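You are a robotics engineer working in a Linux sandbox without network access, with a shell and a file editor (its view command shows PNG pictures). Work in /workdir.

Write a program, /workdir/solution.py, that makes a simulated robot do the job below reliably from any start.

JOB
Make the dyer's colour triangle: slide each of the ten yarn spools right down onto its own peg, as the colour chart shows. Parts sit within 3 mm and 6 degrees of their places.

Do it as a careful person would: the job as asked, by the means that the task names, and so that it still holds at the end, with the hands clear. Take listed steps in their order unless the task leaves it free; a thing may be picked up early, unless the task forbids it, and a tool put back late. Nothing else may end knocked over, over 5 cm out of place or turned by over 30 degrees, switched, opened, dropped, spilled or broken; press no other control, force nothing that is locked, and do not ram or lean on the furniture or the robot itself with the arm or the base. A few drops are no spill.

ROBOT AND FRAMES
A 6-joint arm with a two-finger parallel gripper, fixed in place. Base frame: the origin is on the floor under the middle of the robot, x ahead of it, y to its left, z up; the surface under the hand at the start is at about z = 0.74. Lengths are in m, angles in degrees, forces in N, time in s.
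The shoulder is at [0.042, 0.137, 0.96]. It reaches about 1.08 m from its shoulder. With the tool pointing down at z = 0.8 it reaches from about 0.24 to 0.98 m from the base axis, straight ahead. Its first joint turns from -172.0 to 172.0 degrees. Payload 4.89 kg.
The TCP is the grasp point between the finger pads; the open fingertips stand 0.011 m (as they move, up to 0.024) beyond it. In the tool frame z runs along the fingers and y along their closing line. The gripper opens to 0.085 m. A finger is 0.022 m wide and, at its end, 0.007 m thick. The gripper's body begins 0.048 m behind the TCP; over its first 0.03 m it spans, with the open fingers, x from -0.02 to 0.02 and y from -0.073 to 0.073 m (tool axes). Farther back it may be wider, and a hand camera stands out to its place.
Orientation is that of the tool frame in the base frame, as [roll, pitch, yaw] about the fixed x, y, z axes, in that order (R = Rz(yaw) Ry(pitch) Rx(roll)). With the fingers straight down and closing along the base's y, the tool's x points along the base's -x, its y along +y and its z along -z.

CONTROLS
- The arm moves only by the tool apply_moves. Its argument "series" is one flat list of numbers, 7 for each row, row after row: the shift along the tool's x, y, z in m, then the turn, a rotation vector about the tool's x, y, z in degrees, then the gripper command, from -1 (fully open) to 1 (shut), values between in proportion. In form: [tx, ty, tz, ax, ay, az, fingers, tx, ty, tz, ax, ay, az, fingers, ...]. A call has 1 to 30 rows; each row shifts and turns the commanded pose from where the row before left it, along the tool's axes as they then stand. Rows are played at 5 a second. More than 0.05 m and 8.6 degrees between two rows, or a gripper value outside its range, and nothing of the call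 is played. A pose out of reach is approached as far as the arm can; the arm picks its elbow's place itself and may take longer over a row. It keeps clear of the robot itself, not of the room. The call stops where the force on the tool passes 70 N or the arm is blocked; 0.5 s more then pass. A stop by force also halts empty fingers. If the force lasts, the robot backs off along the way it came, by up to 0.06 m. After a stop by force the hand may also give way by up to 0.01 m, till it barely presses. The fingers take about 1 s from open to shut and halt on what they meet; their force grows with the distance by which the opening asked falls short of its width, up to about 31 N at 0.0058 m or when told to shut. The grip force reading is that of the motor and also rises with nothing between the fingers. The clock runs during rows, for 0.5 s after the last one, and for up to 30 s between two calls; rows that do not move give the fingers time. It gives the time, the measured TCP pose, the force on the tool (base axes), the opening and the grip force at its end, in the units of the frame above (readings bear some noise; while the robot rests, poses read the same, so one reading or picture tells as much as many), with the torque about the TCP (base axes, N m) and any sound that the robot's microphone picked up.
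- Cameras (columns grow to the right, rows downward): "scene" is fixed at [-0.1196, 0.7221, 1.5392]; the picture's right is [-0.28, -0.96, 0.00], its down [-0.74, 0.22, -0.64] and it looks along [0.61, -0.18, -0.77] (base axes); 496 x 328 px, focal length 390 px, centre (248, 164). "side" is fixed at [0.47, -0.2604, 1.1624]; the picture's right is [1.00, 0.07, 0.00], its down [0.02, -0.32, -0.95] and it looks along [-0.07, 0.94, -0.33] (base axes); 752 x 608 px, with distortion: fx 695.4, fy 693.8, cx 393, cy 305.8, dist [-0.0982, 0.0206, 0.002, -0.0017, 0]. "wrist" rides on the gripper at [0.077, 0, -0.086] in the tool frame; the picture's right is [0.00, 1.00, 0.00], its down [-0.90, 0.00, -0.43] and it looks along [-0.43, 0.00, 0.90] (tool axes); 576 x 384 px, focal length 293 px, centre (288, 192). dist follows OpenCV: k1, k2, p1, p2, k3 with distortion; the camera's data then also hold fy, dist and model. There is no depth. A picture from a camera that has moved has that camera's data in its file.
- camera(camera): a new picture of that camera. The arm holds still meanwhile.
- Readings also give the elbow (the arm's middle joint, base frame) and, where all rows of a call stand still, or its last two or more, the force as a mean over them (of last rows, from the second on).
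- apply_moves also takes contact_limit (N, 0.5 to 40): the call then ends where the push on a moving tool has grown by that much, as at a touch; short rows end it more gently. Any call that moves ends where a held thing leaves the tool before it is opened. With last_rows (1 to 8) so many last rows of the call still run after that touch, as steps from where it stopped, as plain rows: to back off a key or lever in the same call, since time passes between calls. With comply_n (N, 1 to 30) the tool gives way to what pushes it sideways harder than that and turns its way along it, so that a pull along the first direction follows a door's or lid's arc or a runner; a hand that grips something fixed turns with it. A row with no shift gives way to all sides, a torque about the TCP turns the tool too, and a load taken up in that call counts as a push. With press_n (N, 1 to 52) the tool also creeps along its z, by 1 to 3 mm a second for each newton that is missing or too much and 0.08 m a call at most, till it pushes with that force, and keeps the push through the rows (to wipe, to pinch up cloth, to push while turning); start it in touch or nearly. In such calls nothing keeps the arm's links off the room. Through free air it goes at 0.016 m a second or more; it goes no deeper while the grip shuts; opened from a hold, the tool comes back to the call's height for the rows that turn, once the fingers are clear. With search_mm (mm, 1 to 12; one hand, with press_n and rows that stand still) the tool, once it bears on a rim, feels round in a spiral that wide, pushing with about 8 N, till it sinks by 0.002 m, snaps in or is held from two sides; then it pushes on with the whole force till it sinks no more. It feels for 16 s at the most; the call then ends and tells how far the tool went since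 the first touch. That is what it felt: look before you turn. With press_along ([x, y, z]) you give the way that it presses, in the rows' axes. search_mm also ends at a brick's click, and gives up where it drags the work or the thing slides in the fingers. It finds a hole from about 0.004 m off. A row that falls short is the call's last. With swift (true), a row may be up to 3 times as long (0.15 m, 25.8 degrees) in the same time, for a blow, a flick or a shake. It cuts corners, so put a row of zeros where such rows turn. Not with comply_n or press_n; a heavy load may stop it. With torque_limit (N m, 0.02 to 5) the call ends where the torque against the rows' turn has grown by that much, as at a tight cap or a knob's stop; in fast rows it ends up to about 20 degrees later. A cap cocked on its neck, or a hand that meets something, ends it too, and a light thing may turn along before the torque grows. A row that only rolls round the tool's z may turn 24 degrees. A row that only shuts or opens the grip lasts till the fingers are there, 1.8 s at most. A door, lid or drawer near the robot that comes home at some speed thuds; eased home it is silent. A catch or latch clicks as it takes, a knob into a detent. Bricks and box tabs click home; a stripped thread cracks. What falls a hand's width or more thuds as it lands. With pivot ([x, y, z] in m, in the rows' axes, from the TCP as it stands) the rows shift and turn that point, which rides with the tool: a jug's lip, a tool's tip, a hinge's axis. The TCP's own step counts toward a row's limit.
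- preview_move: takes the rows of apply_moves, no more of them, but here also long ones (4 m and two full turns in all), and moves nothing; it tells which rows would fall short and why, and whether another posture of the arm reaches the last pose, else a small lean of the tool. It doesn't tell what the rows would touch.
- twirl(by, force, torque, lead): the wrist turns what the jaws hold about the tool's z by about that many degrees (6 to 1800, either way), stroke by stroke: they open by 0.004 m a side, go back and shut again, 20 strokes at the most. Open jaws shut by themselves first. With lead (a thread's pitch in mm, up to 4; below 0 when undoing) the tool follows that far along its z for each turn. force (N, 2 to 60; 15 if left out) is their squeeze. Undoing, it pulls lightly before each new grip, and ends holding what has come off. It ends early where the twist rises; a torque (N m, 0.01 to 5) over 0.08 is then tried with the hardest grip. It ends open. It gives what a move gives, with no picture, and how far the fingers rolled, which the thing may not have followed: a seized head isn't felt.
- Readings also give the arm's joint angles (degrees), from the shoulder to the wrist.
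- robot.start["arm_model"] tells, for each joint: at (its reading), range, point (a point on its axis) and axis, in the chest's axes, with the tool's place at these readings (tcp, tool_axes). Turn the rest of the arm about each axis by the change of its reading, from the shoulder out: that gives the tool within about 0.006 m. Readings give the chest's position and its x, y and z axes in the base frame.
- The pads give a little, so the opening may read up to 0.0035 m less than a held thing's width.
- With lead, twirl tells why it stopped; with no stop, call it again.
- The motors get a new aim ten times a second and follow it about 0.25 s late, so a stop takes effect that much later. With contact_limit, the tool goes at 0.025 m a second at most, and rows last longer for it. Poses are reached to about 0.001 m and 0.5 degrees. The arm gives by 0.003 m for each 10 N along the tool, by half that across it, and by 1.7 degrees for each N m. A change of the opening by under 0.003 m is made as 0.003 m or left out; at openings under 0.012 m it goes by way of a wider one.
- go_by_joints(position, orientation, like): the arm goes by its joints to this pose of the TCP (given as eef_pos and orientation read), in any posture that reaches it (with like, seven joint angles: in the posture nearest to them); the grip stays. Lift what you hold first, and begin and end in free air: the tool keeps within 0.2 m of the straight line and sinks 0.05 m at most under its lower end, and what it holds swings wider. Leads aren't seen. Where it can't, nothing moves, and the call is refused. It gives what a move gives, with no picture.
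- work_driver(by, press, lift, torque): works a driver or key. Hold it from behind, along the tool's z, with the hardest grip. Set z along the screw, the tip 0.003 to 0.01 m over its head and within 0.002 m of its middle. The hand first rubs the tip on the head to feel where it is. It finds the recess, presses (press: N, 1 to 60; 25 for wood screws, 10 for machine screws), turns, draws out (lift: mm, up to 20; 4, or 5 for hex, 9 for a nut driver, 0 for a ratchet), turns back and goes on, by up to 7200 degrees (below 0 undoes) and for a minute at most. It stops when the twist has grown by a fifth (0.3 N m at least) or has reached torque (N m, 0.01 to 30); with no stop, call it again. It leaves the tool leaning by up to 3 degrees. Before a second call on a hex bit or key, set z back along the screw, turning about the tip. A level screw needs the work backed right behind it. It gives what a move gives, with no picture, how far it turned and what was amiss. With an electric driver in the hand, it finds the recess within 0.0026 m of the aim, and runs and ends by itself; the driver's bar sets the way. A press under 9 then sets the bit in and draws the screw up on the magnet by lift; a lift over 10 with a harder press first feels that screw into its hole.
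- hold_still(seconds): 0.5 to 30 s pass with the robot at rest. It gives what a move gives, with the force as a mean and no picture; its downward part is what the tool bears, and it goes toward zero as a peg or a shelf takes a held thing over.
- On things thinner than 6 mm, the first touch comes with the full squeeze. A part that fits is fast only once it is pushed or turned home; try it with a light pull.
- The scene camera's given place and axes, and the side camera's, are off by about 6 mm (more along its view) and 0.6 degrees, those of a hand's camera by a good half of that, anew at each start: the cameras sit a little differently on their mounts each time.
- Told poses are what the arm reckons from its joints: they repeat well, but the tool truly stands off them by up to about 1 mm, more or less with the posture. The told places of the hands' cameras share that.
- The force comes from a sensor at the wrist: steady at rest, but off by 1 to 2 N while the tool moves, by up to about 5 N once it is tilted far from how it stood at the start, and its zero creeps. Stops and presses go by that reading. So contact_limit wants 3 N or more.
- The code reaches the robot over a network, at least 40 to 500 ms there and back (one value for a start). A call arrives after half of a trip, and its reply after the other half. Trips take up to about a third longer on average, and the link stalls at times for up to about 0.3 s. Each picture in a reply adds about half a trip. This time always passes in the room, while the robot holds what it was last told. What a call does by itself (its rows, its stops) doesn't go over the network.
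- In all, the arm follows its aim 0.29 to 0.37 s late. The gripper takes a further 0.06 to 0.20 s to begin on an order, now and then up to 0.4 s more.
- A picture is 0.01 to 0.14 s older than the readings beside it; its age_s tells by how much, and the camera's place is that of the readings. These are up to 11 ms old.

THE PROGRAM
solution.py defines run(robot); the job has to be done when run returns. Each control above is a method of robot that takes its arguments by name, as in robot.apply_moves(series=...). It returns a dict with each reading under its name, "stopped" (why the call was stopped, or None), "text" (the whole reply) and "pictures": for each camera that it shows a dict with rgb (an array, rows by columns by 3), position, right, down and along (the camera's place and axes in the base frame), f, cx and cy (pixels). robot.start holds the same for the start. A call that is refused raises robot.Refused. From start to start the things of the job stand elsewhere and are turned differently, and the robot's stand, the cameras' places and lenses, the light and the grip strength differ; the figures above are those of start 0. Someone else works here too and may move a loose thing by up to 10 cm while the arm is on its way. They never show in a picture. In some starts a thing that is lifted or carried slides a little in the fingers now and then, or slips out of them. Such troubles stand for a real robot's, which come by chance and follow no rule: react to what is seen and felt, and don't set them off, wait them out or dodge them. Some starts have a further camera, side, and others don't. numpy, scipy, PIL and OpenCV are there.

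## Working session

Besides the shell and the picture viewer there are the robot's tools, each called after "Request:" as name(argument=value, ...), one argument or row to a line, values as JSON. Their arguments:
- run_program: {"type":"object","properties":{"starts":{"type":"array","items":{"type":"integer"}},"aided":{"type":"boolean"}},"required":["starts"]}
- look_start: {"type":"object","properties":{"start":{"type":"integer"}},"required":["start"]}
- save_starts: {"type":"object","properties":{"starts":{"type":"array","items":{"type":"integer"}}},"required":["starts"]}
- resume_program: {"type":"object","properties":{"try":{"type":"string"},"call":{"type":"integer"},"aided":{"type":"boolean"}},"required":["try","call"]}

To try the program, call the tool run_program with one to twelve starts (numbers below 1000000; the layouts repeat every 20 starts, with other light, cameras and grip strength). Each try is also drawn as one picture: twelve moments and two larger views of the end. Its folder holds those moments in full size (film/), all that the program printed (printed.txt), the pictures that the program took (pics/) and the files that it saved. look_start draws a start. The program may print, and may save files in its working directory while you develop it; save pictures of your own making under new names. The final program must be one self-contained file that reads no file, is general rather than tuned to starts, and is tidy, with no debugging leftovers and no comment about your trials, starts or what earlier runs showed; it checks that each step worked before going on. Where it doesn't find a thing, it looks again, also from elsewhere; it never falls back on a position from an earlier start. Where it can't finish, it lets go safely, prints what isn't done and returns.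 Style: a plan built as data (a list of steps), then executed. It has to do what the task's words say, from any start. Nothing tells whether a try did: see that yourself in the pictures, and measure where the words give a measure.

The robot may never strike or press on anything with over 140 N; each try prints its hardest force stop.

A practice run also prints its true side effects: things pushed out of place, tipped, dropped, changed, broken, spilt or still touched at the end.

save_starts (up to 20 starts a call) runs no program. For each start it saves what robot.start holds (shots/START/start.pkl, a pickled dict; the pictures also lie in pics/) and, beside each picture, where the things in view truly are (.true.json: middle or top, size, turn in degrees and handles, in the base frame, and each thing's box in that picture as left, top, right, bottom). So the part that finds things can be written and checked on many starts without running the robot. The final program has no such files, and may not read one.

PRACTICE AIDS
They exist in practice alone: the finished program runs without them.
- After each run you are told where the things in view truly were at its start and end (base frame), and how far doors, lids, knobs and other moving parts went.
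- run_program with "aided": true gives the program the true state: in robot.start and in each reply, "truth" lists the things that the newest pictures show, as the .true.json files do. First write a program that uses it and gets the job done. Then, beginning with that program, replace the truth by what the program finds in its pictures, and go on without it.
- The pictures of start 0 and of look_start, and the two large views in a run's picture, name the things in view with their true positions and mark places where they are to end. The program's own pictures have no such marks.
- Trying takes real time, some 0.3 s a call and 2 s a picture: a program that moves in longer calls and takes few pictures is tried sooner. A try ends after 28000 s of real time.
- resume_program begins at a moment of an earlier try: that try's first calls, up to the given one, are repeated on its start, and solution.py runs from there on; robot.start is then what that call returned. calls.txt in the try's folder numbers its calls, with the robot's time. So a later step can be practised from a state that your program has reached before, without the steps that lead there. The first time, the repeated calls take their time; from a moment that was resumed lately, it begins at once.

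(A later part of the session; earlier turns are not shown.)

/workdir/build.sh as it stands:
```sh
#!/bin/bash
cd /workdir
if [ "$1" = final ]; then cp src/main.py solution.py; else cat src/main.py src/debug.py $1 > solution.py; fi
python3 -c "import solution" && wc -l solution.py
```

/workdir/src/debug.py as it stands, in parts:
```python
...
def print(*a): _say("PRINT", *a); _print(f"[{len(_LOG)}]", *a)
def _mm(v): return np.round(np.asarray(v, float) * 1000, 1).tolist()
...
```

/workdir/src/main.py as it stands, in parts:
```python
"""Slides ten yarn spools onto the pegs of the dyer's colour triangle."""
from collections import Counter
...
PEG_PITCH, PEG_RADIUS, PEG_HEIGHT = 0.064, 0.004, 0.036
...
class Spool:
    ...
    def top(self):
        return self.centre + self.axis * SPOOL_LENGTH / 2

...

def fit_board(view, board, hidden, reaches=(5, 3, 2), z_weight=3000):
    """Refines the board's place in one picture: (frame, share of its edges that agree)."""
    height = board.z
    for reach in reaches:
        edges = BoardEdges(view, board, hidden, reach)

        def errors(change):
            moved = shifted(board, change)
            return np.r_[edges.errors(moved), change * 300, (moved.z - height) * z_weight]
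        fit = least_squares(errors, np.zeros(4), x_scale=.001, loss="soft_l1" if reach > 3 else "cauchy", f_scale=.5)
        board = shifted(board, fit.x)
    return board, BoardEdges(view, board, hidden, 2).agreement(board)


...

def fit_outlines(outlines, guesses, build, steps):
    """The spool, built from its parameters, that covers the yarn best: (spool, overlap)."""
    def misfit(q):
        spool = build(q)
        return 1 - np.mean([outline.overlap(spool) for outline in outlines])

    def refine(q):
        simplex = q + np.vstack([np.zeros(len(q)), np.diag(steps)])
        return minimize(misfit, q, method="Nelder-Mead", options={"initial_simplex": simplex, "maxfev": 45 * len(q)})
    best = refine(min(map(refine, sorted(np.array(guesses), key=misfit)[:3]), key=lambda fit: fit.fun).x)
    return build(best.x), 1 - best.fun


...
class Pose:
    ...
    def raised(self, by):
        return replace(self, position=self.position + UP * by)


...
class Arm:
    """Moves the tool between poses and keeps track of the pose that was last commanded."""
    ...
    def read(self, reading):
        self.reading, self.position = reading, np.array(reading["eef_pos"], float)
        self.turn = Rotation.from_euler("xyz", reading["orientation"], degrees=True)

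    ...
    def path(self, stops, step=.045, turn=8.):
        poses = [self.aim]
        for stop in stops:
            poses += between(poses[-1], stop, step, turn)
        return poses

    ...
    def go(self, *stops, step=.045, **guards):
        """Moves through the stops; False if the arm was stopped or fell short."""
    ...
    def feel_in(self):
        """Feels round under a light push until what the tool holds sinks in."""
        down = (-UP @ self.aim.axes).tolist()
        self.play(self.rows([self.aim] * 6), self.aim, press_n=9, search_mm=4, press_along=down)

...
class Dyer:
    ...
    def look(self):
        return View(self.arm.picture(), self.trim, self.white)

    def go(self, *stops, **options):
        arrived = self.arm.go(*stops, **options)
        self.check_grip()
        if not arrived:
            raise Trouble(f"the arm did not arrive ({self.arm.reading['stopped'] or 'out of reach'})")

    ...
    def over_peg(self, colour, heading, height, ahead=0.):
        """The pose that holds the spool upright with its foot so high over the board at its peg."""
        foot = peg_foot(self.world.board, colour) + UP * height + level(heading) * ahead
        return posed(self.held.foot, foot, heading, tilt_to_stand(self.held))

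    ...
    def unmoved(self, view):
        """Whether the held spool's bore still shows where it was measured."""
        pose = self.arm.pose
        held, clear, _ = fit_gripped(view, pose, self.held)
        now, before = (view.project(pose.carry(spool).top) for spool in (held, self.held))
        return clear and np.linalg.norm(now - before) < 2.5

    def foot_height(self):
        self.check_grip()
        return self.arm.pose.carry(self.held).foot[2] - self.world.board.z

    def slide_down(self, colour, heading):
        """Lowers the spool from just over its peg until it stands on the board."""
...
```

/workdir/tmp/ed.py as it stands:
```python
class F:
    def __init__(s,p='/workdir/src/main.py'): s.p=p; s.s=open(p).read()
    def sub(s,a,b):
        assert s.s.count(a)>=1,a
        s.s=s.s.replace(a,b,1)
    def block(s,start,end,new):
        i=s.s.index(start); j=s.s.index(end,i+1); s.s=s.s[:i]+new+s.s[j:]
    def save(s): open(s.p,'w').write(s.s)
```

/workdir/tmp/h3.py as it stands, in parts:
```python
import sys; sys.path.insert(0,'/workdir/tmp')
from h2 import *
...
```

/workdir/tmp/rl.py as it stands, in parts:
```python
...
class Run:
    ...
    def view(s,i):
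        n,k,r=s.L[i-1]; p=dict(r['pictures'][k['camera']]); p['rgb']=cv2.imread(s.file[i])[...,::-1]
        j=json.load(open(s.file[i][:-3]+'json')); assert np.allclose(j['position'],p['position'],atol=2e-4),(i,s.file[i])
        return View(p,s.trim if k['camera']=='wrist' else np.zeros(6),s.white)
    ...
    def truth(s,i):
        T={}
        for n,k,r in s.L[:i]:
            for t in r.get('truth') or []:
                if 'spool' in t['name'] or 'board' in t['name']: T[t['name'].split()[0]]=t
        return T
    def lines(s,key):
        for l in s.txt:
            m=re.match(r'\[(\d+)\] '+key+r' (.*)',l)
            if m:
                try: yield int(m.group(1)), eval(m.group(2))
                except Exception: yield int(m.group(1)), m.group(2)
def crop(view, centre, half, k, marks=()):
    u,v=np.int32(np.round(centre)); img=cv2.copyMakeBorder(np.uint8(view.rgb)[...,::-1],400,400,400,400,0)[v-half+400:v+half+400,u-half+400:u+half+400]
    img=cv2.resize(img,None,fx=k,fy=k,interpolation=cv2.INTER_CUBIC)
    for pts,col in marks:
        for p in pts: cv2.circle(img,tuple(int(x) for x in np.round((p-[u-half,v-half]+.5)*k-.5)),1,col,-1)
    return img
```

```bash
cd /workdir; python3 - <<'E'
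import sys; sys.path.insert(0,'/workdir/tmp')
from rl import *
ims=[]
for d,a,b in (('runs/009_start1',47,48),('runs/009_start10',96,97),('runs/009_start2',159,160)):
    R=Run(d)
    for i in range(a,b+1):
        n,k,r=R.L[i-1]
        print(i,n, r['stopped'], '||', [l for l in r['text'].splitlines() if not l.startswith(('chest','joint','elbow','grip'))])
    print([l[:150] for l in R.txt if int(l[1:l.index(']')]) in range(a-3,b+1)])
    for i in (a-3,a-1):
        v=R.view(i); ims.append(crop(v,(288,210),110,2.5 if 0 else 2))
    bs=[t for i,t in R.lines('fit_board') if i<a][-1]; T=R.truth(a-1)
    print(bs,T['triangle']['centre'])
cv2.imwrite('tmp/o.png',np.vstack([np.hstack(ims[0::2]),np.hstack(ims[1::2])]))
E
```

```text
47 apply_moves stopped in row 1: the force on the tool changed by as much as was asked; the commanded pose now lies on the row's line, as far along as the tool got || ['clock: 57.4', 'eef_pos: [0.4295, 0.5679, 0.8335]', 'orientation: [-179.6, 0.2, -126.9]', 'force: [0.1, 0.3, -0.2]', 'wrist_torque: [-0.05, 0.03, -0.02]', "stopped in row 1: the force on the tool changed by as much as was asked; the commanded pose now lies on the row's line, as far along as the tool got"]
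48 apply_moves None || ['clock: 74.1', 'eef_pos: [0.4199, 0.5666, 0.8001]', 'orientation: [-179.6, 0.2, -127.2]', 'force: [0.0, -3.8, 8.2]', 'mean force: [0.44, -0.35, 6.8]', 'wrist_torque: [-0.05, -0.04, -0.02]', 'the tool went since the first touch: [-0.0095, -0.0011, 0.0]']
['[44] fit_gripped (([0.9, -0.1, 11.0], -0.3), True, True)', "[44] measure_held (True, ([0.9, -0.1, 11.0], -0.3), 'true', ([0.1, -0.3, 10.2], 0))", '[44] fit_board ([412.6, 504.8, 765.8], (315.1), 1.0)', '[46] fit_gripped (([0.9, -0.1, 11.0], -0.3), True, True)', '[46] unmoved True', '[48] feel_in FEEL', "[48] slide_down ('gold', True, 'foot', [-9.7, -0.8, 0.4], [0.0, -3.8, 8.2], '')"]
([412.6, 504.8, 765.8], 315.1, 1.0) [0.43, 0.522, 0.776]
96 apply_moves stopped in row 1: the force on the tool changed by as much as was asked; the commanded pose now lies on the row's line, as far along as the tool got || ['clock: 116.3', 'eef_pos: [0.6015, 0.0147, 0.8346]', 'orientation: [-179.9, 0.0, -178.7]', 'force: [-0.8, 0.0, -0.1]', 'wrist_torque: [0.0, -0.11, -0.02]', "stopped in row 1: the force on the tool changed by as much as was asked; the commanded pose now lies on the row's line, as far along as the tool got"]
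97 apply_moves None || ['clock: 136.3', 'eef_pos: [0.5965, 0.0194, 0.8008]', 'orientation: [-179.7, 0.3, -178.7]', 'force: [3.8, -9.1, 7.7]', 'mean force: [-0.51, -0.49, 6.12]', 'wrist_torque: [0.04, -0.02, 0.02]', 'the tool went since the first touch: [-0.0052, 0.0042, 0.0]']
['[93] fit_gripped (([1.5, -0.8, 10.8], 0.3), True, True)', "[93] measure_held (True, ([1.5, -0.8, 10.8], 0.3), 'true', ([0.9, 0.6, 11.2], 0))", '[93] fit_board ([600.4, 14.3, 765.9], (270.17), 0.96)', '[95] fit_gripped (([1.6, -0.8, 10.8], 0.3), True, True)', '[95] unmoved True', '[97] feel_in FEEL', "[97] slide_down ('brown', True, 'foot', [-5.1, 4.2, 1.1], [3.8, -9.1, 7.7], '')"]
([600.4, 14.3, 765.9], 270.17, 0.96) [0.624, 0.015, 0.776]
159 apply_moves stopped in row 1: the force on the tool changed by as much as was asked; the commanded pose now lies on the row's line, as far along as the tool got || ['clock: 212.0', 'eef_pos: [0.5438, 0.0394, 0.8353]', 'orientation: [179.9, 0.5, -175.4]', 'force: [0.5, 0.3, -0.2]', 'wrist_torque: [-0.06, 0.08, 0.01]', "stopped in row 1: the force on the tool changed by as much as was asked; the commanded pose now lies on the row's line, as far along as the tool got"]
160 apply_moves stopped in row 5: it sank and bears again, or is held from two sides; the commanded pose is now the measured one || ['clock: 220.3', 'eef_pos: [0.5433, 0.0392, 0.801]', 'orientation: [179.9, 0.7, -175.3]', 'force: [0.1, -0.4, 1.1]', 'mean force: [0.27, 0.4, 4.76]', 'wrist_torque: [-0.1, 0.17, 0.02]', 'the tool went since the first touch: [-0.0004, -0.0002, 0.0001]', 'stopped in row 5: it sank and bears again, or is held from two sides; the commanded pose is now the measured one']
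['[156] fit_gripped (([-0.4, 1.3, 12.1], -0.6), True, True)', "[156] measure_held (True, ([-0.4, 1.3, 12.1], -0.6), 'true', ([-0.0, -0.4, 11.4], 0))", '[156] fit_board ([599.0, 8.9, 766.1], (270.2), 0.96)', '[158] fit_gripped (([-0.6, 1.3, 12.3], -0.7), True, True)', '[158] unmoved True', '[160] STOP stopped in row 5: it sank and bears again, or is held from two sides; the commanded pose is now the measured one [0.5433, 0.0392, 0.801] 0.', '[160] feel_in FEEL', "[160] slide_down ('pink', True, 'foot', [0.4, -0.2, -0.2], [0.1, -0.4, 1.1], '')"]
([599.0, 8.9, 766.1], 270.2, 0.96) [0.623, 0.007, 0.776]
```

View /workdir/tmp/o.png

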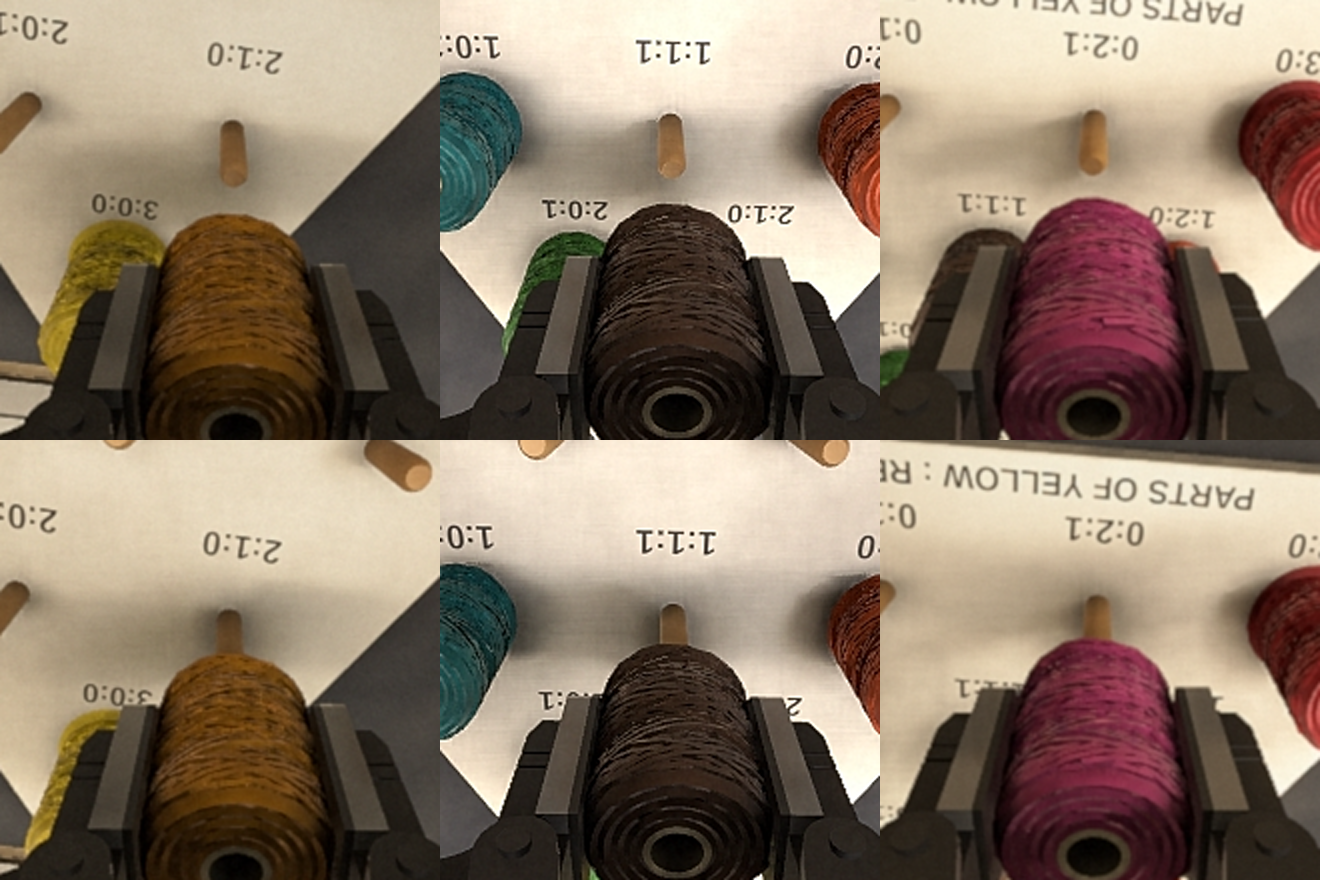

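```bash
cd /workdir; python3 - <<'E'
import sys; sys.path.insert(0,'tmp')
from ed import F
f=F()
f.block("    def slide_down(","    # ---- the steps of the plan",'''    def slide_down(self, colour, heading, feel):
        """Lowers the spool from just over its peg until it stands on the board.
        A first stop is often only the peg's bevel; feeling round is for a spool that stays on the peg's top."""
        self.arm.go(self.over_peg(colour, heading, -.005), contact_limit=6)
        for _ in range(2):
            before = self.foot_height()
            if before < .003:
                return True
            self.arm.go(self.arm.aim.raised(-before - .005), contact_limit=9)
            if self.foot_height() > before - .002:
                break
        if feel and abs(self.foot_height() - PEG_HEIGHT) < .003:
            self.arm.feel_in()
        return self.foot_height() < .003

''')
f.sub("        world, surveyed = self.world, False\n","        world, surveyed, missed = self.world, False, False\n")
f.sub('''            if self.unmoved(self.look()) and self.slide_down(colour, heading):
                return True
''','''            if self.unmoved(self.look()):
                if self.slide_down(colour, heading, feel=missed):
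                    return True
                missed = True
''')
f.save()
E
cat > src/drop.py <<'E'


# ======== practice only: lets go of the spool at random moments, to try the recovery
_rng = np.random.default_rng()
_drops = [0]
_CAP = 1000
_play = Arm.play
def _dropping(self, rows, goal, **guards):
    if self.holds and _drops[0] < 4 and not guards and len(rows) > 1 and _rng.random() < .22:
        _drops[0] += 1
        k = int(_rng.integers(len(rows) // 3, len(rows)))
        rows = [list(r) for r in rows[:k + 2]]
        for r in rows[max(0, k - 1):]: r[6] = -.1
        self.read(self.robot.apply_moves(series=np.ravel(rows + [[0, 0, 0, 0, 0, 0, -.1]]).tolist()))
        self.read(self.robot.apply_moves(series=[0, 0, 0, 0, 0, 0, 1]))
        self.aim = self.pose
        print("DROP at", _mm(self.aim.position))
        return False
    return _play(self, rows, goal, **guards)
Arm.play = _dropping
E
./build.sh src/drop.py; python3 - <<'E'
import sys; sys.path.insert(0,'/workdir/tmp')
from rl import *
for d in sorted(glob.glob('runs/00[89]_*')):
    R=Run(d); print(d,[ (round(t[3][0][2]-t[1][0][2],1), t[3][0][2]) for i,t in R.lines('measure_held') if isinstance(t,tuple) and t[3]])
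E
```

```text
1418 solution.py
runs/008_start0 [(-1.5, 11.3), (-1.0, 10.2), (-0.8, 11.0), (-0.6, 10.6), (-1.1, 10.8), (-1.3, 10.7), (-1.4, 10.6), (-0.9, 10.9), (-0.9, 10.1)]
runs/008_start3 [(-0.9, 11.8), (-0.8, 10.7), (-0.3, 11.8), (-0.6, 11.6), (-1.0, 10.8), (-0.4, 11.1), (-0.5, 11.4), (0.0, 11.9), (-0.1, 11.5), (-1.0, 10.2), (-0.3, 11.1)]
runs/009_start1 [(-0.6, 12.1), (-0.8, 10.2), (-0.4, 11.8), (-0.4, 11.3), (-0.7, 11.2), (-0.5, 6.4), (-0.4, 10.9), (0.0, 12.1), (-0.6, 11.2), (0.1, 12.0)]
runs/009_start10 [(0.2, 11.7), (0.5, 10.8), (0.0, 10.7), (0.5, 10.8), (0.4, 11.2), (0.4, 10.6), (-0.1, 11.3), (0.2, 10.3), (0.1, 10.4), (-0.2, 9.4)]
runs/009_start13 [(1.6, 12.1), (1.1, 11.9), (1.1, 11.0), (1.0, 12.1), (1.9, 13.3), (1.0, 11.2), (1.2, 12.2), (1.9, 12.1), (1.5, 12.8), (1.2, 11.7)]
runs/009_start19 [(0.2, 11.6), (0.2, 11.7), (0.3, 11.0), (0.1, 12.2), (-0.2, 11.1), (0.0, 11.2), (0.8, 11.3), (-0.1, 11.3), (0.3, 11.7), (0.3, 11.6)]
runs/009_start2 [(-1.5, 11.3), (-1.4, 9.6), (-0.7, 11.2), (-0.5, 11.3), (-0.9, 10.5), (-0.9, 11.6), (-1.4, 11.0), (-0.9, 11.1), (-0.7, 11.4), (-1.6, 11.1)]
runs/009_start20 [(-0.3, 11.1), (-0.8, 10.7), (-0.2, 11.3), (-1.3, 11.3), (-0.9, 10.2), (-0.6, 10.8), (-0.6, 11.4), (-0.2, 11.2), (-0.3, 11.2), (-0.3, 10.8)]
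runs/009_start4 [(-0.4, 11.6), (-0.4, 11.6), (-1.1, 10.7), (-0.9, 11.4), (-0.6, 11.3), (-0.7, 11.3), (-0.7, 11.1), (-0.2, 11.4), (-0.3, 11.0), (-0.2, 11.6)]
runs/009_start5 [(0.3, 10.8), (0.9, 11.3), (0.4, 11.2), (-0.1, 10.5), (0.0, 10.2), (0.0, 10.6), (0.0, 10.8), (1.0, 11.6), (0.5, 11.3), (0.5, 11.5)]
```

Request:
run_program(
  starts=[6,7,8,9,11,12],
  aided=true,
)

```text
start 6: the program ran to its end; ended at 254 s after 188 calls; force stops 0; side effects: none; picture: runs/010_start6/film.png
truly, at the start (base frame, m): triangle peg board middle [0.501, 0.522, 0.776], turned -45.0 degrees; yellow yarn spool middle [0.665, 0.276, 0.772], turned -3.0 degrees; gold yarn spool middle [0.221, 0.713, 0.772], turned -125.0 degrees; green yarn spool middle [0.723, 0.369, 0.772], turned -174.0 degrees; orange yarn spool middle [0.428, 0.704, 0.772], turned 48.0 degrees; brown yarn spool middle [0.686, 0.467, 0.772], turned 108.0 degrees; teal yarn spool middle [0.354, 0.665, 0.772], turned -151.0 degrees; red yarn spool middle [0.576, 0.301, 0.772], turned -40.0 degrees; pink yarn spool middle [0.383, 0.774, 0.772], turned -130.0 degrees; purple yarn spool middle [0.295, 0.588, 0.772], turned -124.0 degrees; blue yarn spool middle [0.643, 0.339, 0.772], turned -69.0 degrees; black work board middle [0.499, 0.52, 0.744], turned -45.0 degrees
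truly, at the end (base frame, m): triangle peg board middle [0.501, 0.522, 0.776], turned -45.0 degrees; yellow yarn spool middle [0.562, 0.584, 0.79], turned 20.0 degrees; gold yarn spool middle [0.501, 0.567, 0.79], turned -150.0 degrees; green yarn spool middle [0.546, 0.522, 0.79], turned -158.0 degrees; orange yarn spool middle [0.439, 0.551, 0.79], turned 41.0 degrees; brown yarn spool middle [0.484, 0.505, 0.79], turned 119.0 degrees; teal yarn spool middle [0.529, 0.46, 0.79], turned -173.0 degrees; red yarn spool middle [0.377, 0.534, 0.79], turned -13.0 degrees; pink yarn spool middle [0.422, 0.489, 0.79], turned -144.0 degrees; purple yarn spool middle [0.467, 0.443, 0.79], turned -144.0 degrees; blue yarn spool middle [0.512, 0.398, 0.79], turned -59.0 degrees; black work board middle [0.499, 0.52, 0.744], turned -45.0 degrees; standing colour chart middle [0.689, 0.71, 0.873], turned -45.0 degrees
[188] All ten spools sit on their pegs.

start 7: the program ran to its end; ended at 375 s after 284 calls; force stops 0; side effects: none; picture: runs/010_start7/film.png
truly, at the start (base frame, m): triangle peg board middle [0.536, 0.416, 0.776], turned -45.0 degrees; yellow yarn spool middle [0.7, 0.17, 0.772], turned -3.0 degrees; gold yarn spool middle [0.255, 0.598, 0.772], turned 146.0 degrees; green yarn spool middle [0.749, 0.234, 0.772], turned -152.0 degrees; orange yarn spool middle [0.481, 0.601, 0.772], turned -77.0 degrees; brown yarn spool middle [0.747, 0.356, 0.772], turned 126.0 degrees; teal yarn spool middle [0.356, 0.552, 0.772], turned -111.0 degrees; red yarn spool middle [0.612, 0.194, 0.772], turned -40.0 degrees; pink yarn spool middle [0.445, 0.67, 0.772], turned 131.0 degrees; purple yarn spool middle [0.315, 0.491, 0.772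], turned 135.0 degrees; blue yarn spool middle [0.679, 0.269, 0.772], turned 34.0 degrees; black work board middle [0.534, 0.414, 0.744], turned -45.0 degrees; standing colour chart middle [0.738, 0.599, 0.873], turned -46.0 degrees
truly, at the end (base frame, m): triangle peg board middle [0.536, 0.416, 0.776], turned -45.0 degrees; yellow yarn spool middle [0.597, 0.477, 0.79], turned 22.0 degrees; gold yarn spool middle [0.535, 0.46, 0.79], turned 116.0 degrees; green yarn spool middle [0.581, 0.416, 0.79], turned -137.0 degrees; orange yarn spool middle [0.474, 0.444, 0.79], turned -85.0 degrees; brown yarn spool middle [0.519, 0.399, 0.79], turned 138.0 degrees; teal yarn spool middle [0.565, 0.353, 0.79], turned -117.0 degrees; red yarn spool middle [0.412, 0.427, 0.79], turned -11.0 degrees; pink yarn spool middle [0.458, 0.383, 0.79], turned 114.0 degrees; purple yarn spool middle [0.503, 0.337, 0.79], turned 111.0 degrees; blue yarn spool middle [0.548, 0.291, 0.79], turned 40.0 degrees; black work board middle [0.534, 0.414, 0.744], turned -45.0 degrees; standing colour chart middle [0.738, 0.599, 0.873], turned -46.0 degrees
[44] DROP at [696.6, 296.5, 863.6]
[44] place green: the green spool left the fingers
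[73] DROP at [509.3, 484.3, 863.6]
[73] place gold: the gold spool left the fingers
[104] DROP at [563.9, 353.5, 848.9]
[104] place teal: the teal spool left the fingers
[138] DROP at [575.2, 358.8, 863.2]
[138] place teal: the teal spool left the fingers
[284] All ten spools sit on their pegs.

start 8: the program ran to its end; ended at 526 s after 412 calls; force stops 0; side effects: none; picture: runs/010_start8/film.png
truly, at the start (base frame, m): triangle peg board middle [0.466, 0.487, 0.776], turned -45.0 degrees; yellow yarn spool middle [0.623, 0.265, 0.772], turned -39.0 degrees; gold yarn spool middle [0.211, 0.659, 0.772], turned 7.0 degrees; green yarn spool middle [0.704, 0.322, 0.772], turned 71.0 degrees; orange yarn spool middle [0.407, 0.699, 0.772], turned -24.0 degrees; brown yarn spool middle [0.651, 0.431, 0.772], turned 108.0 degrees; teal yarn spool middle [0.294, 0.619, 0.772], turned 60.0 degrees; red yarn spool middle [0.541, 0.265, 0.772], turned -40.0 degrees; pink yarn spool middle [0.33, 0.767, 0.772], turned 127.0 degrees; purple yarn spool middle [0.248, 0.579, 0.772], turned -130.0 degrees; blue yarn spool middle [0.608, 0.339, 0.772], turned 34.0 degrees; black work board middle [0.463, 0.484, 0.744], turned -45.0 degrees
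truly, at the end (base frame, m): triangle peg board middle [0.465, 0.486, 0.776], turned -45.0 degrees; yellow yarn spool middle [0.525, 0.548, 0.79], turned -16.0 degrees; gold yarn spool middle [0.464, 0.53, 0.79], turned -17.0 degrees; green yarn spool middle [0.509, 0.486, 0.79], turned 90.0 degrees; orange yarn spool middle [0.402, 0.514, 0.79], turned -15.0 degrees; brown yarn spool middle [0.447, 0.469, 0.79], turned 116.0 degrees; teal yarn spool middle [0.492, 0.424, 0.79], turned 37.0 degrees; red yarn spool middle [0.36, 0.517, 0.783], turned -42.0 degrees; pink yarn spool middle [0.385, 0.452, 0.79], turned 110.0 degrees; purple yarn spool middle [0.43, 0.407, 0.79], turned -154.0 degrees; blue yarn spool middle [0.476, 0.362, 0.79], turned 41.0 degrees; black work board middle [0.463, 0.484, 0.744], turned -45.0 degrees; standing colour chart middle [0.654, 0.675, 0.873], turned -45.0 degrees
[78] DROP at [409.2, 566.4, 862.6]
[78] place orange: the orange spool left the fingers
[166] DROP at [533.7, 457.7, 862.7]
[166] place brown: the brown spool left the fingers
[195] DROP at [430.4, 402.0, 862.5]
[195] place red: the red spool left the fingers
[210] DROP at [340.0, 496.7, 849.4]
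[210] place red: the red spool left the fingers
[222] place red: there is no room to take the red spool
[234] place red: there is no room to take the red spool
[306] place red: there is no room to take the red spool
[318] place red: there is no room to take the red spool
[330] place red: there is no room to take the red spool
[342] place red: there is no room to take the red spool
[363] place red: there is no room to take the red spool
[375] place red: there is no room to take the red spool
[387] place red: there is no room to take the red spool
[399] place red: there is no room to take the red spool
[412] Not done: red not seen on their pegs.

start 9: the program ran to its end; ended at 1001 s after 614 calls; force stops 0; side effects: none; picture: runs/010_start9/film.png
truly, at the start (base frame, m): triangle peg board middle [0.466, 0.487, 0.776], turned -45.0 degrees; yellow yarn spool middle [0.629, 0.24, 0.772], turned -3.0 degrees; gold yarn spool middle [0.219, 0.651, 0.772], turned 172.0 degrees; green yarn spool middle [0.704, 0.322, 0.772], turned 71.0 degrees; orange yarn spool middle [0.386, 0.701, 0.772], turned -137.0 degrees; brown yarn spool middle [0.68, 0.376, 0.772], turned -148.0 degrees; teal yarn spool middle [0.318, 0.629, 0.772], turned -151.0 degrees; red yarn spool middle [0.568, 0.269, 0.772], turned -111.0 degrees; pink yarn spool middle [0.336, 0.732, 0.772], turned -161.0 degrees; purple yarn spool middle [0.244, 0.562, 0.772], turned 135.0 degrees; blue yarn spool middle [0.608, 0.339, 0.772], turned 34.0 degrees; black work board middle [0.463, 0.484, 0.744], turned -45.0 degrees; blue tie-dyed t-shirt middle [0.867, 0.083, 0.772], its own corners (two of the hem, then the upper outer ends) [[0.92, 0.142, 0.741], [0.875, 0.085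, 0.741], [0.763, 0.118, 0.741], [0.96, 0.068, 0.741]], the middle of its top edge [0.792, 0.04, 0.745], 20% lying open
truly, at the end (base frame, m): triangle peg board middle [0.466, 0.487, 0.776], turned -45.0 degrees; yellow yarn spool middle [0.527, 0.548, 0.79], turned 22.0 degrees; gold yarn spool middle [0.465, 0.532, 0.79], turned 150.0 degrees; green yarn spool middle [0.541, 0.513, 0.783], turned 124.0 degrees; orange yarn spool middle [0.423, 0.547, 0.783], turned 148.0 degrees; brown yarn spool middle [0.48, 0.494, 0.784], turned -62.0 degrees; teal yarn spool middle [0.494, 0.425, 0.79], turned -174.0 degrees; red yarn spool middle [0.341, 0.498, 0.79], turned -81.0 degrees; pink yarn spool middle [0.387, 0.453, 0.79], turned -176.0 degrees; purple yarn spool middle [0.432, 0.408, 0.79], turned 113.0 degrees; blue yarn spool middle [0.51, 0.386, 0.783], turned 133.0 degrees; black work board middle [0.463, 0.484, 0.744], turned -45.0 degrees; standing colour chart middle [0.654, 0.675, 0.873], turned -45.0 degrees

[74] place green: there is no room to take the green spool
[86] place green: there is no room to take the green spool
[98] place green: there is no room to take the green spool
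[110] DROP at [403.9, 515.9, 850.6]
[110] place orange: the orange spool left the fingers
[122] place orange: there is no room to take the orange spool
[134] place orange: there is no room to take the orange spool
[146] place orange: there is no room to take the orange spool
[174] DROP at [449.3, 470.3, 850.4]
[174] place brown: the brown spool left the fingers
[186] place brown: there is no room to take the brown spool
[198] place brown: there is no room to take the brown spool
[210] place brown: there is no room to take the brown spool
[238] DROP at [477.1, 362.7, 851.0]
[238] place blue: the blue spool left the fingers
[250] place blue: there is no room to take the blue spool
[262] place blue: there is no room to take the blue spool
[274] place blue: there is no room to take the blue spool
[327] place green: there is no room to take the brown spool
[339] place green: there is no room to take the brown spool
[351] place green: there is no room to take the brown spool
[363] place green: there is no room to take the brown spool
[372] place orange: there is no room to take the orange spool
[384] place orange: there is no room to take the orange spool
[396] place orange: there is no room to take the orange spool
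[408] place orange: there is no room to take the orange spool
[417] place brown: there is no room to take the brown spool
[429] place brown: there is no room to take the brown spool
[441] place brown: there is no room to take the brown spool
[453] place brown: there is no room to take the brown spool
[462] place blue: there is no room to take the blue spool
[474] place blue: there is no room to take the blue spool
[486] place blue: there is no room to take the blue spool
[498] place blue: there is no room to take the blue spool
[519] place green: there is no room to take the brown spool
[531] place green: there is no room to take the brown spool
[543] place green: there is no room to take the brown spool
[555] place green: there is no room to take the brown spool
[564] place orange: there is no room to take the orange spool
[576] place orange: there is no room to take the orange spool
[588] place orange: there is no room to take the orange spool
[600] place orange: there is no room to take the orange spool
[609] place brown: there is no room to take the brown spool
[614] CAP

start 11: the program ran to its end; ended at 529 s after 392 calls; force stops 0; side effects: none; picture: runs/010_start11/film.png
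truly, at the start (base frame, m): triangle peg board middle [0.536, 0.487, 0.776], turned -45.0 degrees; yellow yarn spool middle [0.7, 0.24, 0.772], turned -3.0 degrees; gold yarn spool middle [0.167, 0.711, 0.763], turned -98.0 degrees; green yarn spool middle [0.774, 0.322, 0.772], turned 71.0 degrees; orange yarn spool middle [0.481, 0.672, 0.772], turned -77.0 degrees; brown yarn spool middle [0.738, 0.393, 0.772], turned 38.0 degrees; teal yarn spool middle [0.389, 0.629, 0.772], turned -151.0 degrees; red yarn spool middle [0.612, 0.265, 0.772], turned -40.0 degrees; pink yarn spool middle [0.342, 0.708, 0.772], turned 0.0 degrees; purple yarn spool middle [0.327, 0.542, 0.772], turned -49.0 degrees; blue yarn spool middle [0.663, 0.337, 0.772], turned 0.0 degrees
truly, at the end (base frame, m): triangle peg board middle [0.537, 0.487, 0.776], turned -45.0 degrees; yellow yarn spool middle [0.599, 0.549, 0.79], turned 26.0 degrees; gold yarn spool middle [0.555, 0.56, 0.783], turned 144.0 degrees; green yarn spool middle [0.582, 0.487, 0.79], turned 88.0 degrees; orange yarn spool middle [0.475, 0.516, 0.79], turned -90.0 degrees; brown yarn spool middle [0.521, 0.47, 0.79], turned 51.0 degrees; teal yarn spool middle [0.566, 0.425, 0.79], turned -178.0 degrees; red yarn spool middle [0.414, 0.499, 0.79], turned -13.0 degrees; pink yarn spool middle [0.459, 0.454, 0.79], turned -20.0 degrees; purple yarn spool middle [0.504, 0.409, 0.79], turned -69.0 degrees; blue yarn spool middle [0.549, 0.363, 0.79], turned 6.0 degrees; black work board middle [0.534, 0.484, 0.744], turned -45.0 degrees; standing colour chart middle [0.725, 0.675, 0.873], turned -45.0 degrees
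[27] place yellow: the yellow spool left the fingers
[75] DROP at [536.3, 531.6, 848.0]
[75] place gold: the gold spool left the fingers
[87] place gold: there is no room to take the gold spool
[99] place gold: there is no room to take the gold spool
[111] place gold: there is no room to take the gold spool
[121] DROP at [468.2, 545.3, 862.2]
[121] place teal: the teal spool left the fingers
[168] DROP at [481.7, 561.8, 862.6]
[168] place orange: the orange spool left the fingers
[181] DROP at [481.6, 559.5, 862.9]
[181] place orange: the orange spool left the fingers
[286] place gold: there is no room to take the gold spool
[298] place gold: there is no room to take the gold spool
[310] place gold: there is no room to take the gold spool
[322] place gold: there is no room to take the gold spool
[343] place gold: there is no room to take the gold spool
[355] place gold: there is no room to take the gold spool
[367] place gold: there is no room to take the gold spool
[379] place gold: there is no room to take the gold spool
[392] Not done: gold not seen on their pegs.

start 12: the program ran to its end; ended at 706 s after 562 calls; force stops 0; side effects: none; picture: runs/010_start12/film.png
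truly, at the start (base frame, m): triangle peg board middle [0.624, 0.015, 0.776], turned -90.0 degrees; yellow yarn spool middle [0.565, -0.275, 0.772], turned -48.0 degrees; gold yarn spool middle [0.551, 0.33, 0.772], turned -144.0 degrees; green yarn spool middle [0.699, -0.277, 0.772], turned -158.0 degrees; orange yarn spool middle [0.722, 0.243, 0.772], turned -76.0 degrees; brown yarn spool middle [0.715, -0.155, 0.772], turned 63.0 degrees; teal yarn spool middle [0.615, 0.235, 0.772], turned 83.0 degrees; red yarn spool middle [0.536, -0.188, 0.772], turned -152.0 degrees; pink yarn spool middle [0.649, 0.306, 0.772], turned -15.0 degrees; purple yarn spool middle [0.52, 0.225, 0.772], turned 90.0 degrees; blue yarn spool middle [0.62, -0.19, 0.772], turned -11.0 degrees; blue tie-dyed t-shirt middle [0.622, -0.554, 0.772], its own corners (two of the hem, then the upper outer ends) [[0.701, -0.549, 0.741], [0.629, -0.559, 0.741], [0.572, -0.456, 0.741], [0.677, -0.631, 0.741]], the middle of its top edge [0.538, -0.532, 0.745], 20% lying open; black work board middle [0.62, 0.015, 0.744], turned -90.0 degrees
truly, at the end (base frame, m): triangle peg board middle [0.623, 0.015, 0.776], turned -90.0 degrees; yellow yarn spool middle [0.71, 0.014, 0.79], turned -21.0 degrees; gold yarn spool middle [0.655, 0.046, 0.79], turned -171.0 degrees; green yarn spool middle [0.654, -0.017, 0.79], turned 82.0 degrees; orange yarn spool middle [0.634, 0.09, 0.783], turned -80.0 degrees; brown yarn spool middle [0.599, 0.015, 0.79], turned 79.0 degrees; teal yarn spool middle [0.599, -0.05, 0.79], turned 57.0 degrees; red yarn spool middle [0.543, 0.11, 0.79], turned -121.0 degrees; pink yarn spool middle [0.544, 0.046, 0.79], turned -35.0 degrees; purple yarn spool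 middle [0.576, -0.018, 0.795], turned 70.0 degrees; blue yarn spool middle [0.543, -0.081, 0.79], turned -78.0 degrees; black work board middle [0.62, 0.015, 0.744], turned -90.0 degrees; standing colour chart middle [0.89, 0.015, 0.873], turned -90.0 degrees
[61] DROP at [667.6, -17.3, 863.8]
[61] place green: the green spool left the fingers
[73] place green: there is no room to take the green spool
[85] place green: there is no room to take the green spool
[97] place green: there is no room to take the green spool
[107] DROP at [611.0, 80.4, 863.5]
[107] place orange: the orange spool left the fingers
[150] place orange: the arm did not arrive (out of reach)
[165] place orange: the peg board is not in view
[174] place orange: the peg board is not in view
[266] DROP at [542.9, -17.2, 849.7]
[266] place purple: the purple spool left the fingers
[278] place purple: there is no room to take the purple spool
[290] place purple: there is no room to take the purple spool
[302] place purple: there is no room to take the purple spool
[326] DROP at [598.3, 78.4, 849.4]
[326] place orange: the orange spool left the fingers
[338] place orange: there is no room to take the orange spool
[350] place orange: there is no room to take the orange spool
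[362] place orange: there is no room to take the orange spool
[411] place purple: there is no room to take the purple spool
[423] place purple: there is no room to take the purple spool
[435] place purple: there is no room to take the purple spool
[447] place purple: there is no room to take the purple spool
[468] place orange: there is no room to take the orange spool
[480] place orange: there is no room to take the orange spool
[492] place orange: there is no room to take the orange spool
[504] place orange: there is no room to take the orange spool
[513] place purple: there is no room to take the purple spool
[525] place purple: there is no room to take the purple spool
[537] place purple: there is no room to take the purple spool
[549] place purple: there is no room to take the purple spool
[562] Not done: orange, purple not seen on their pegs.
```

```bash
cd /workdir; python3 - <<'E'
import sys; sys.path.insert(0,'/workdir/tmp')
from rl import *
ims=[]
for d,cs in (('8',(222,)),('9',(74,122,186,250)),('11',(87,)),('12',(73,135,150,278,338)),('7',(112,))):
    R=Run('runs/010_start'+d)
    for c in cs:
        i=[j for j in sorted(R.file) if j<=c]
        k=[j for j,t in R.lines('fit_outlines') if j<=c and t[0]==3]
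        j=k[-1] if k else i[-1]
        j=[x for x in i if x<=j][-3]
        im=cv2.imread(R.file[j])[20:260,138:438].copy(); im=cv2.resize(im,None,fx=1.5,fy=1.5); cv2.putText(im,f'{d}:{j}',(5,20),0,.7,(255,0,255),2); ims.append(im)
        T=R.truth(j); print(d,j,[t for jj,t in R.lines('fit_outlines') if jj<=c and t[0]==3][-2:],[(n,t['centre'],t['tilt'],t['yaw']) for n,t in T.items() if t['tilt']>5])
cv2.imwrite('tmp/o.png',np.vstack([np.hstack(ims[k:k+4]) for k in (0,4,8)]))
E
awk -F'[][]' '$2>=107 && $2<=185' runs/010_start12/log.txt | cut -c1-200 | grep -v find_chart; awk -F'[][]' '$2>=20 && $2<=36' runs/010_start11/log.txt | cut -c1-200
```

```text
8 216 [(3, ([361.0, 515.5, 780.4], [0.7, 0.69, 0.16]), 0.92), (3, ([359.8, 514.2, 782.7], [0.71, 0.7, 0.0]), 0.9)] [('orange', [0.402, 0.514, 0.79], 180, -15.0), ('red', [0.36, 0.517, 0.783], 90, -42.0)]
9 68 [(3, ([541.3, 515.2, 782.2], [0.81, 0.57, 0.11]), 0.94), (3, ([541.0, 515.2, 782.6], [0.83, 0.55, 0.0]), 0.93)] [('green', [0.541, 0.513, 0.783], 90, 124.0)]
9 116 [(3, ([424.2, 549.2, 778.4], [0.52, 0.85, 0.11]), 0.87), (3, ([424.1, 546.9, 782.8], [0.52, 0.86, 0.0]), 0.84)] [('green', [0.541, 0.513, 0.783], 90, 124.0), ('orange', [0.423, 0.547, 0.783], 90, 148.0)]
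9 180 [(3, ([482.9, 495.3, 779.6], [0.89, 0.4, 0.21]), 0.86), (3, ([480.2, 494.9, 782.9], [0.92, 0.39, 0.0]), 0.83)] [('green', [0.541, 0.513, 0.783], 90, 124.0), ('orange', [0.423, 0.547, 0.783], 90, 148.0), ('brown', [0.48, 0.494, 0.784], 90, -63.0)]
9 244 [(3, ([509.7, 387.9, 781.0], [0.68, 0.72, 0.13]), 0.9), (3, ([508.8, 386.9, 783.0], [0.69, 0.73, 0.0]), 0.89)] [('green', [0.541, 0.513, 0.783], 90, 124.0), ('orange', [0.423, 0.547, 0.783], 90, 148.0), ('brown', [0.48, 0.494, 0.784], 90, -63.0), ('blue', [0.51, 0.386, 0.783], 90, 133.0)]
11 81 [(3, ([555.9, 560.4, 777.9], [0.6, 0.79, 0.12]), 0.87), (3, ([555.1, 558.6, 782.5], [0.59, 0.81, 0.0]), 0.84)] [('gold', [0.554, 0.559, 0.783], 90, 144.0)]
12 67 [(3, ([638.9, -158.0, 763.0], [0.84, -0.54, 0.04]), 0.95), (3, ([638.1, -158.0, 765.0], [0.85, -0.53, 0.0]), 0.94)] [('green', [0.638, -0.157, 0.765], 90, 58.0)]
12 113 [(3, ([683.8, 123.8, 761.2], [0.4, -0.92, 0.05]), 0.86), (3, ([683.2, 124.3, 765.0], [0.41, -0.91, 0.0]), 0.85)] [('green', [0.638, -0.157, 0.765], 90, 58.0), ('orange', [0.682, 0.124, 0.765], 90, -156.0)]
12 134 [(3, ([742.6, 313.0, 759.3], [0.59, 0.81, 0.06]), 0.88), (3, ([741.8, 311.6, 765.0], [0.62, 0.79, 0.0]), 0.86)] [('green', [0.638, -0.157, 0.765], 90, 58.0), ('orange', [0.741, 0.312, 0.765], 90, -37.0)]
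12 272 [(3, ([577.0, -17.9, 796.4], [0.93, 0.03, 0.37]), 0.89), (3, ([577.3, -17.3, 782.8], [1.0, 0.03, 0.0]), 0.79)] [('green', [0.638, -0.157, 0.765], 90, 58.0), ('purple', [0.576, -0.018, 0.8], 54, 75.0)]
12 332 [(3, ([636.0, 90.1, 777.2], [0.98, 0.17, 0.11]), 0.88), (3, ([633.3, 89.8, 783.2], [0.99, 0.16, 0.0]), 0.83)] [('green', [0.638, -0.157, 0.765], 90, 58.0), ('orange', [0.634, 0.09, 0.783], 90, -80.0), ('purple', [0.576, -0.018, 0.8], 54, 75.0)]
7 102 [] []
[107] PRINT DROP at [611.0, 80.4, 863.5]
[107] PRINT place orange: the orange spool left the fingers
[110] fit_board ([599.4, 14.3, 766.4], (269.96), 0.88)
[110] fit_outlines (1, ([638.9, -159.5, 765.0], [-0.86, 0.51, 0.0]), 0.92)
[110] fit_outlines (1, ([681.0, 123.6, 765.0], [-0.57, 0.82, 0.0]), 0.79)
[110] survey []
[113] fit_outlines (1, ([683.6, 124.5, 765.0], [-0.39, 0.92, 0.0]), 0.86)
[119] fit_outlines (3, ([683.8, 123.8, 761.2], [0.4, -0.92, 0.05]), 0.86)
[119] fit_outlines (3, ([683.2, 124.3, 765.0], [0.41, -0.91, 0.0]), 0.85)
[122] overlap 0.86
[122] approach ('orange', (([683.2, 124.3, 765.0], [0.41, -0.91, 0.0]), -76, 0), 'true', ([0.682, 0.124, 0.765], 90, -156.0))
[125] overlap 0.9
[126] take ('orange', ([0.2, 0.0, 8.2], 89.9), 0.0337, 167.4)
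[131] set_down ([741.1, 313.1, 836.0], 0)
[134] fit_outlines (1, ([741.9, 311.6, 765.0], [0.58, 0.81, 0.0]), 0.85)
[140] fit_outlines (3, ([742.6, 313.0, 759.3], [0.59, 0.81, 0.06]), 0.88)
[140] fit_outlines (3, ([741.8, 311.6, 765.0], [0.62, 0.79, 0.0]), 0.86)
[143] overlap 0.88
[143] approach ('orange', (([741.8, 311.6, 765.0], [0.62, 0.79, 0.0]), -151, -36), 'true', ([0.741, 0.312, 0.765], 90, -37.0))
[146] overlap 0.82
[147] take ('orange', ([3.9, -0.0, 10.9], 54.1), 0.034, 199.0)
[148] preview would fall short: row 6, 7, 8, 9 (row 6: joint 3 at its end (1 is at the shoulder); short by 0.002 m and 9.0 degrees; no clear posture reaches the last pose fro
[150] PRINT place orange: the arm did not arrive (out of reach)
[151] preview would fall short: row 2, 3, 4 (row 2: joint 3 at its end (1 is at the shoulder); short by 0.006 m and 14.0 degrees; no clear posture reaches the last pose from 
[156] set_down ([741.5, 323.8, 838.6], 54)
[157] preview would fall short: row 1, 2 (row 1: joint 3 at its end (1 is at the shoulder); short by 0.076 m and 0.0 degrees; another posture of the arm reaches the last pose
[158] preview would fall short: row 1, 2 (row 1: joint 3 at its end (1 is at the shoulder); short by 0.076 m and 0.0 degrees; another posture of the arm reaches the last pose
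[159] preview would fall short: row 1, 2 (row 1: joint 3 at its end (1 is at the shoulder); short by 0.054 m and 0.0 degrees; another posture of the arm reaches the last pose
[160] preview would fall short: row 1 (row 1: joint 3 at its end (1 is at the shoulder); short by 0.076 m and 0.0 degrees; another posture of the arm reaches the last pose)
[161] preview would fall short: row 1 (row 1: joint 3 at its end (1 is at the shoulder); short by 0.076 m and 0.0 degrees; another posture of the arm reaches the last pose)
[162] preview would fall short: row 1 (row 1: joint 3 at its end (1 is at the shoulder); short by 0.054 m and 0.0 degrees; another posture of the arm reaches the last pose)
[163] preview would fall short: row 1, 2 (row 1: joint 3 at its end (1 is at the shoulder); short by 0.076 m and 0.0 degrees; another posture of the arm reaches the last pose
[164] preview would fall short: row 1, 2 (row 1: joint 3 at its end (1 is at the shoulder); short by 0.076 m and 0.0 degrees; another posture of the arm reaches the last pose
[165] preview would fall short: row 1, 2 (row 1: joint 3 at its end (1 is at the shoulder); short by 0.054 m and 0.0 degrees; another posture of the arm reaches the last pose
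[165] PRINT place orange: the peg board is not in view
[166] preview would fall short: row 1, 2 (row 1: joint 3 at its end (1 is at the shoulder); short by 0.076 m and 0.0 degrees; another posture of the arm reaches the last pose
[167] preview would fall short: row 1, 2 (row 1: joint 3 at its end (1 is at the shoulder); short by 0.076 m and 0.0 degrees; another posture of the arm reaches the last pose
[168] preview would fall short: row 1, 2 (row 1: joint 3 at its end (1 is at the shoulder); short by 0.054 m and 0.0 degrees; another posture of the arm reaches the last pose
[169] preview would fall short: row 1 (row 1: joint 3 at its end (1 is at the shoulder); short by 0.076 m and 0.0 degrees; another posture of the arm reaches the last pose)
[170] preview would fall short: row 1 (row 1: joint 3 at its end (1 is at the shoulder); short by 0.076 m and 0.0 degrees; another posture of the arm reaches the last pose)
[171] preview would fall short: row 1 (row 1: joint 3 at its end (1 is at the shoulder); short by 0.054 m and 0.0 degrees; another posture of the arm reaches the last pose)
[172] preview would fall short: row 1, 2 (row 1: joint 3 at its end (1 is at the shoulder); short by 0.076 m and 0.0 degrees; another posture of the arm reaches the last pose
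[173] preview would fall short: row 1, 2 (row 1: joint 3 at its end (1 is at the shoulder); short by 0.076 m and 0.0 degrees; another posture of the arm reaches the last pose
[174] preview would fall short: row 1, 2 (row 1: joint 3 at its end (1 is at the shoulder); short by 0.054 m and 0.0 degrees; another posture of the arm reaches the last pose
[174] PRINT place orange: the peg board is not in view
[177] fit_gripped (([-5.1, 0.6, 99.5], -1.6), True, False)
[177] overlap 0.94
[177] stands True
[177] approach ('teal', (([615.2, 235.2, 771.4], [0.0, 0.0, 1.0]), 0, 0), 'true', ([0.615, 0.235, 0.772], 0, 83.0))
[180] overlap 0.93
[181] take ('teal', ([-0.3, -0.0, 11.9], -0.2), 0.0337, 224.3)
[184] fit_gripped (([-0.6, 0.4, 12.0], -0.9), True, True)
[184] measure_held (True, ([-0.6, 0.4, 12.0], -0.9), 'true', ([-0.2, 0.4, 10.9], 0))
[184] fit_board ([599.3, 14.9, 766.3], (269.99), 0.93)
[21] fit_gripped (([-1.4, 0.5, 95.3], 0.6), True, True)
[21] overlap 0.92
[21] stands True
[21] approach ('yellow', (([700.0, 241.2, 771.3], [0.0, 0.0, 1.0]), 0, 0), 'true', ([0.7, 0.24, 0.772], 0, -3.0))
[24] overlap 0.92
[25] take ('yellow', ([0.2, -0.0, 11.5], 0.1), 0.034, 37.9)
[27] STOP stopped in row 6: the held thing left the tool; the commanded pose is now the measured one [0.6567, 0.3843, 0.8624] 0.0
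[27] PRINT place yellow: the yellow spool left the fingers
[30] fit_board ([519.7, 469.7, 766.2], (315.06), 0.93)
[30] find_chart (8.2, [654.7, 604.7, 739.2], 316)
[30] survey []
[33] fit_gripped (([1.0, 0.3, 93.9], -0.4), True, True)
[33] overlap 0.92
[33] stands True
[33] approach ('yellow', (([686.5, 280.9, 771.2], [0.0, 0.0, 1.0]), -30, 0), 'true', ([0.686, 0.28, 0.772], 0, -24.0))
[36] overlap 0.91
```

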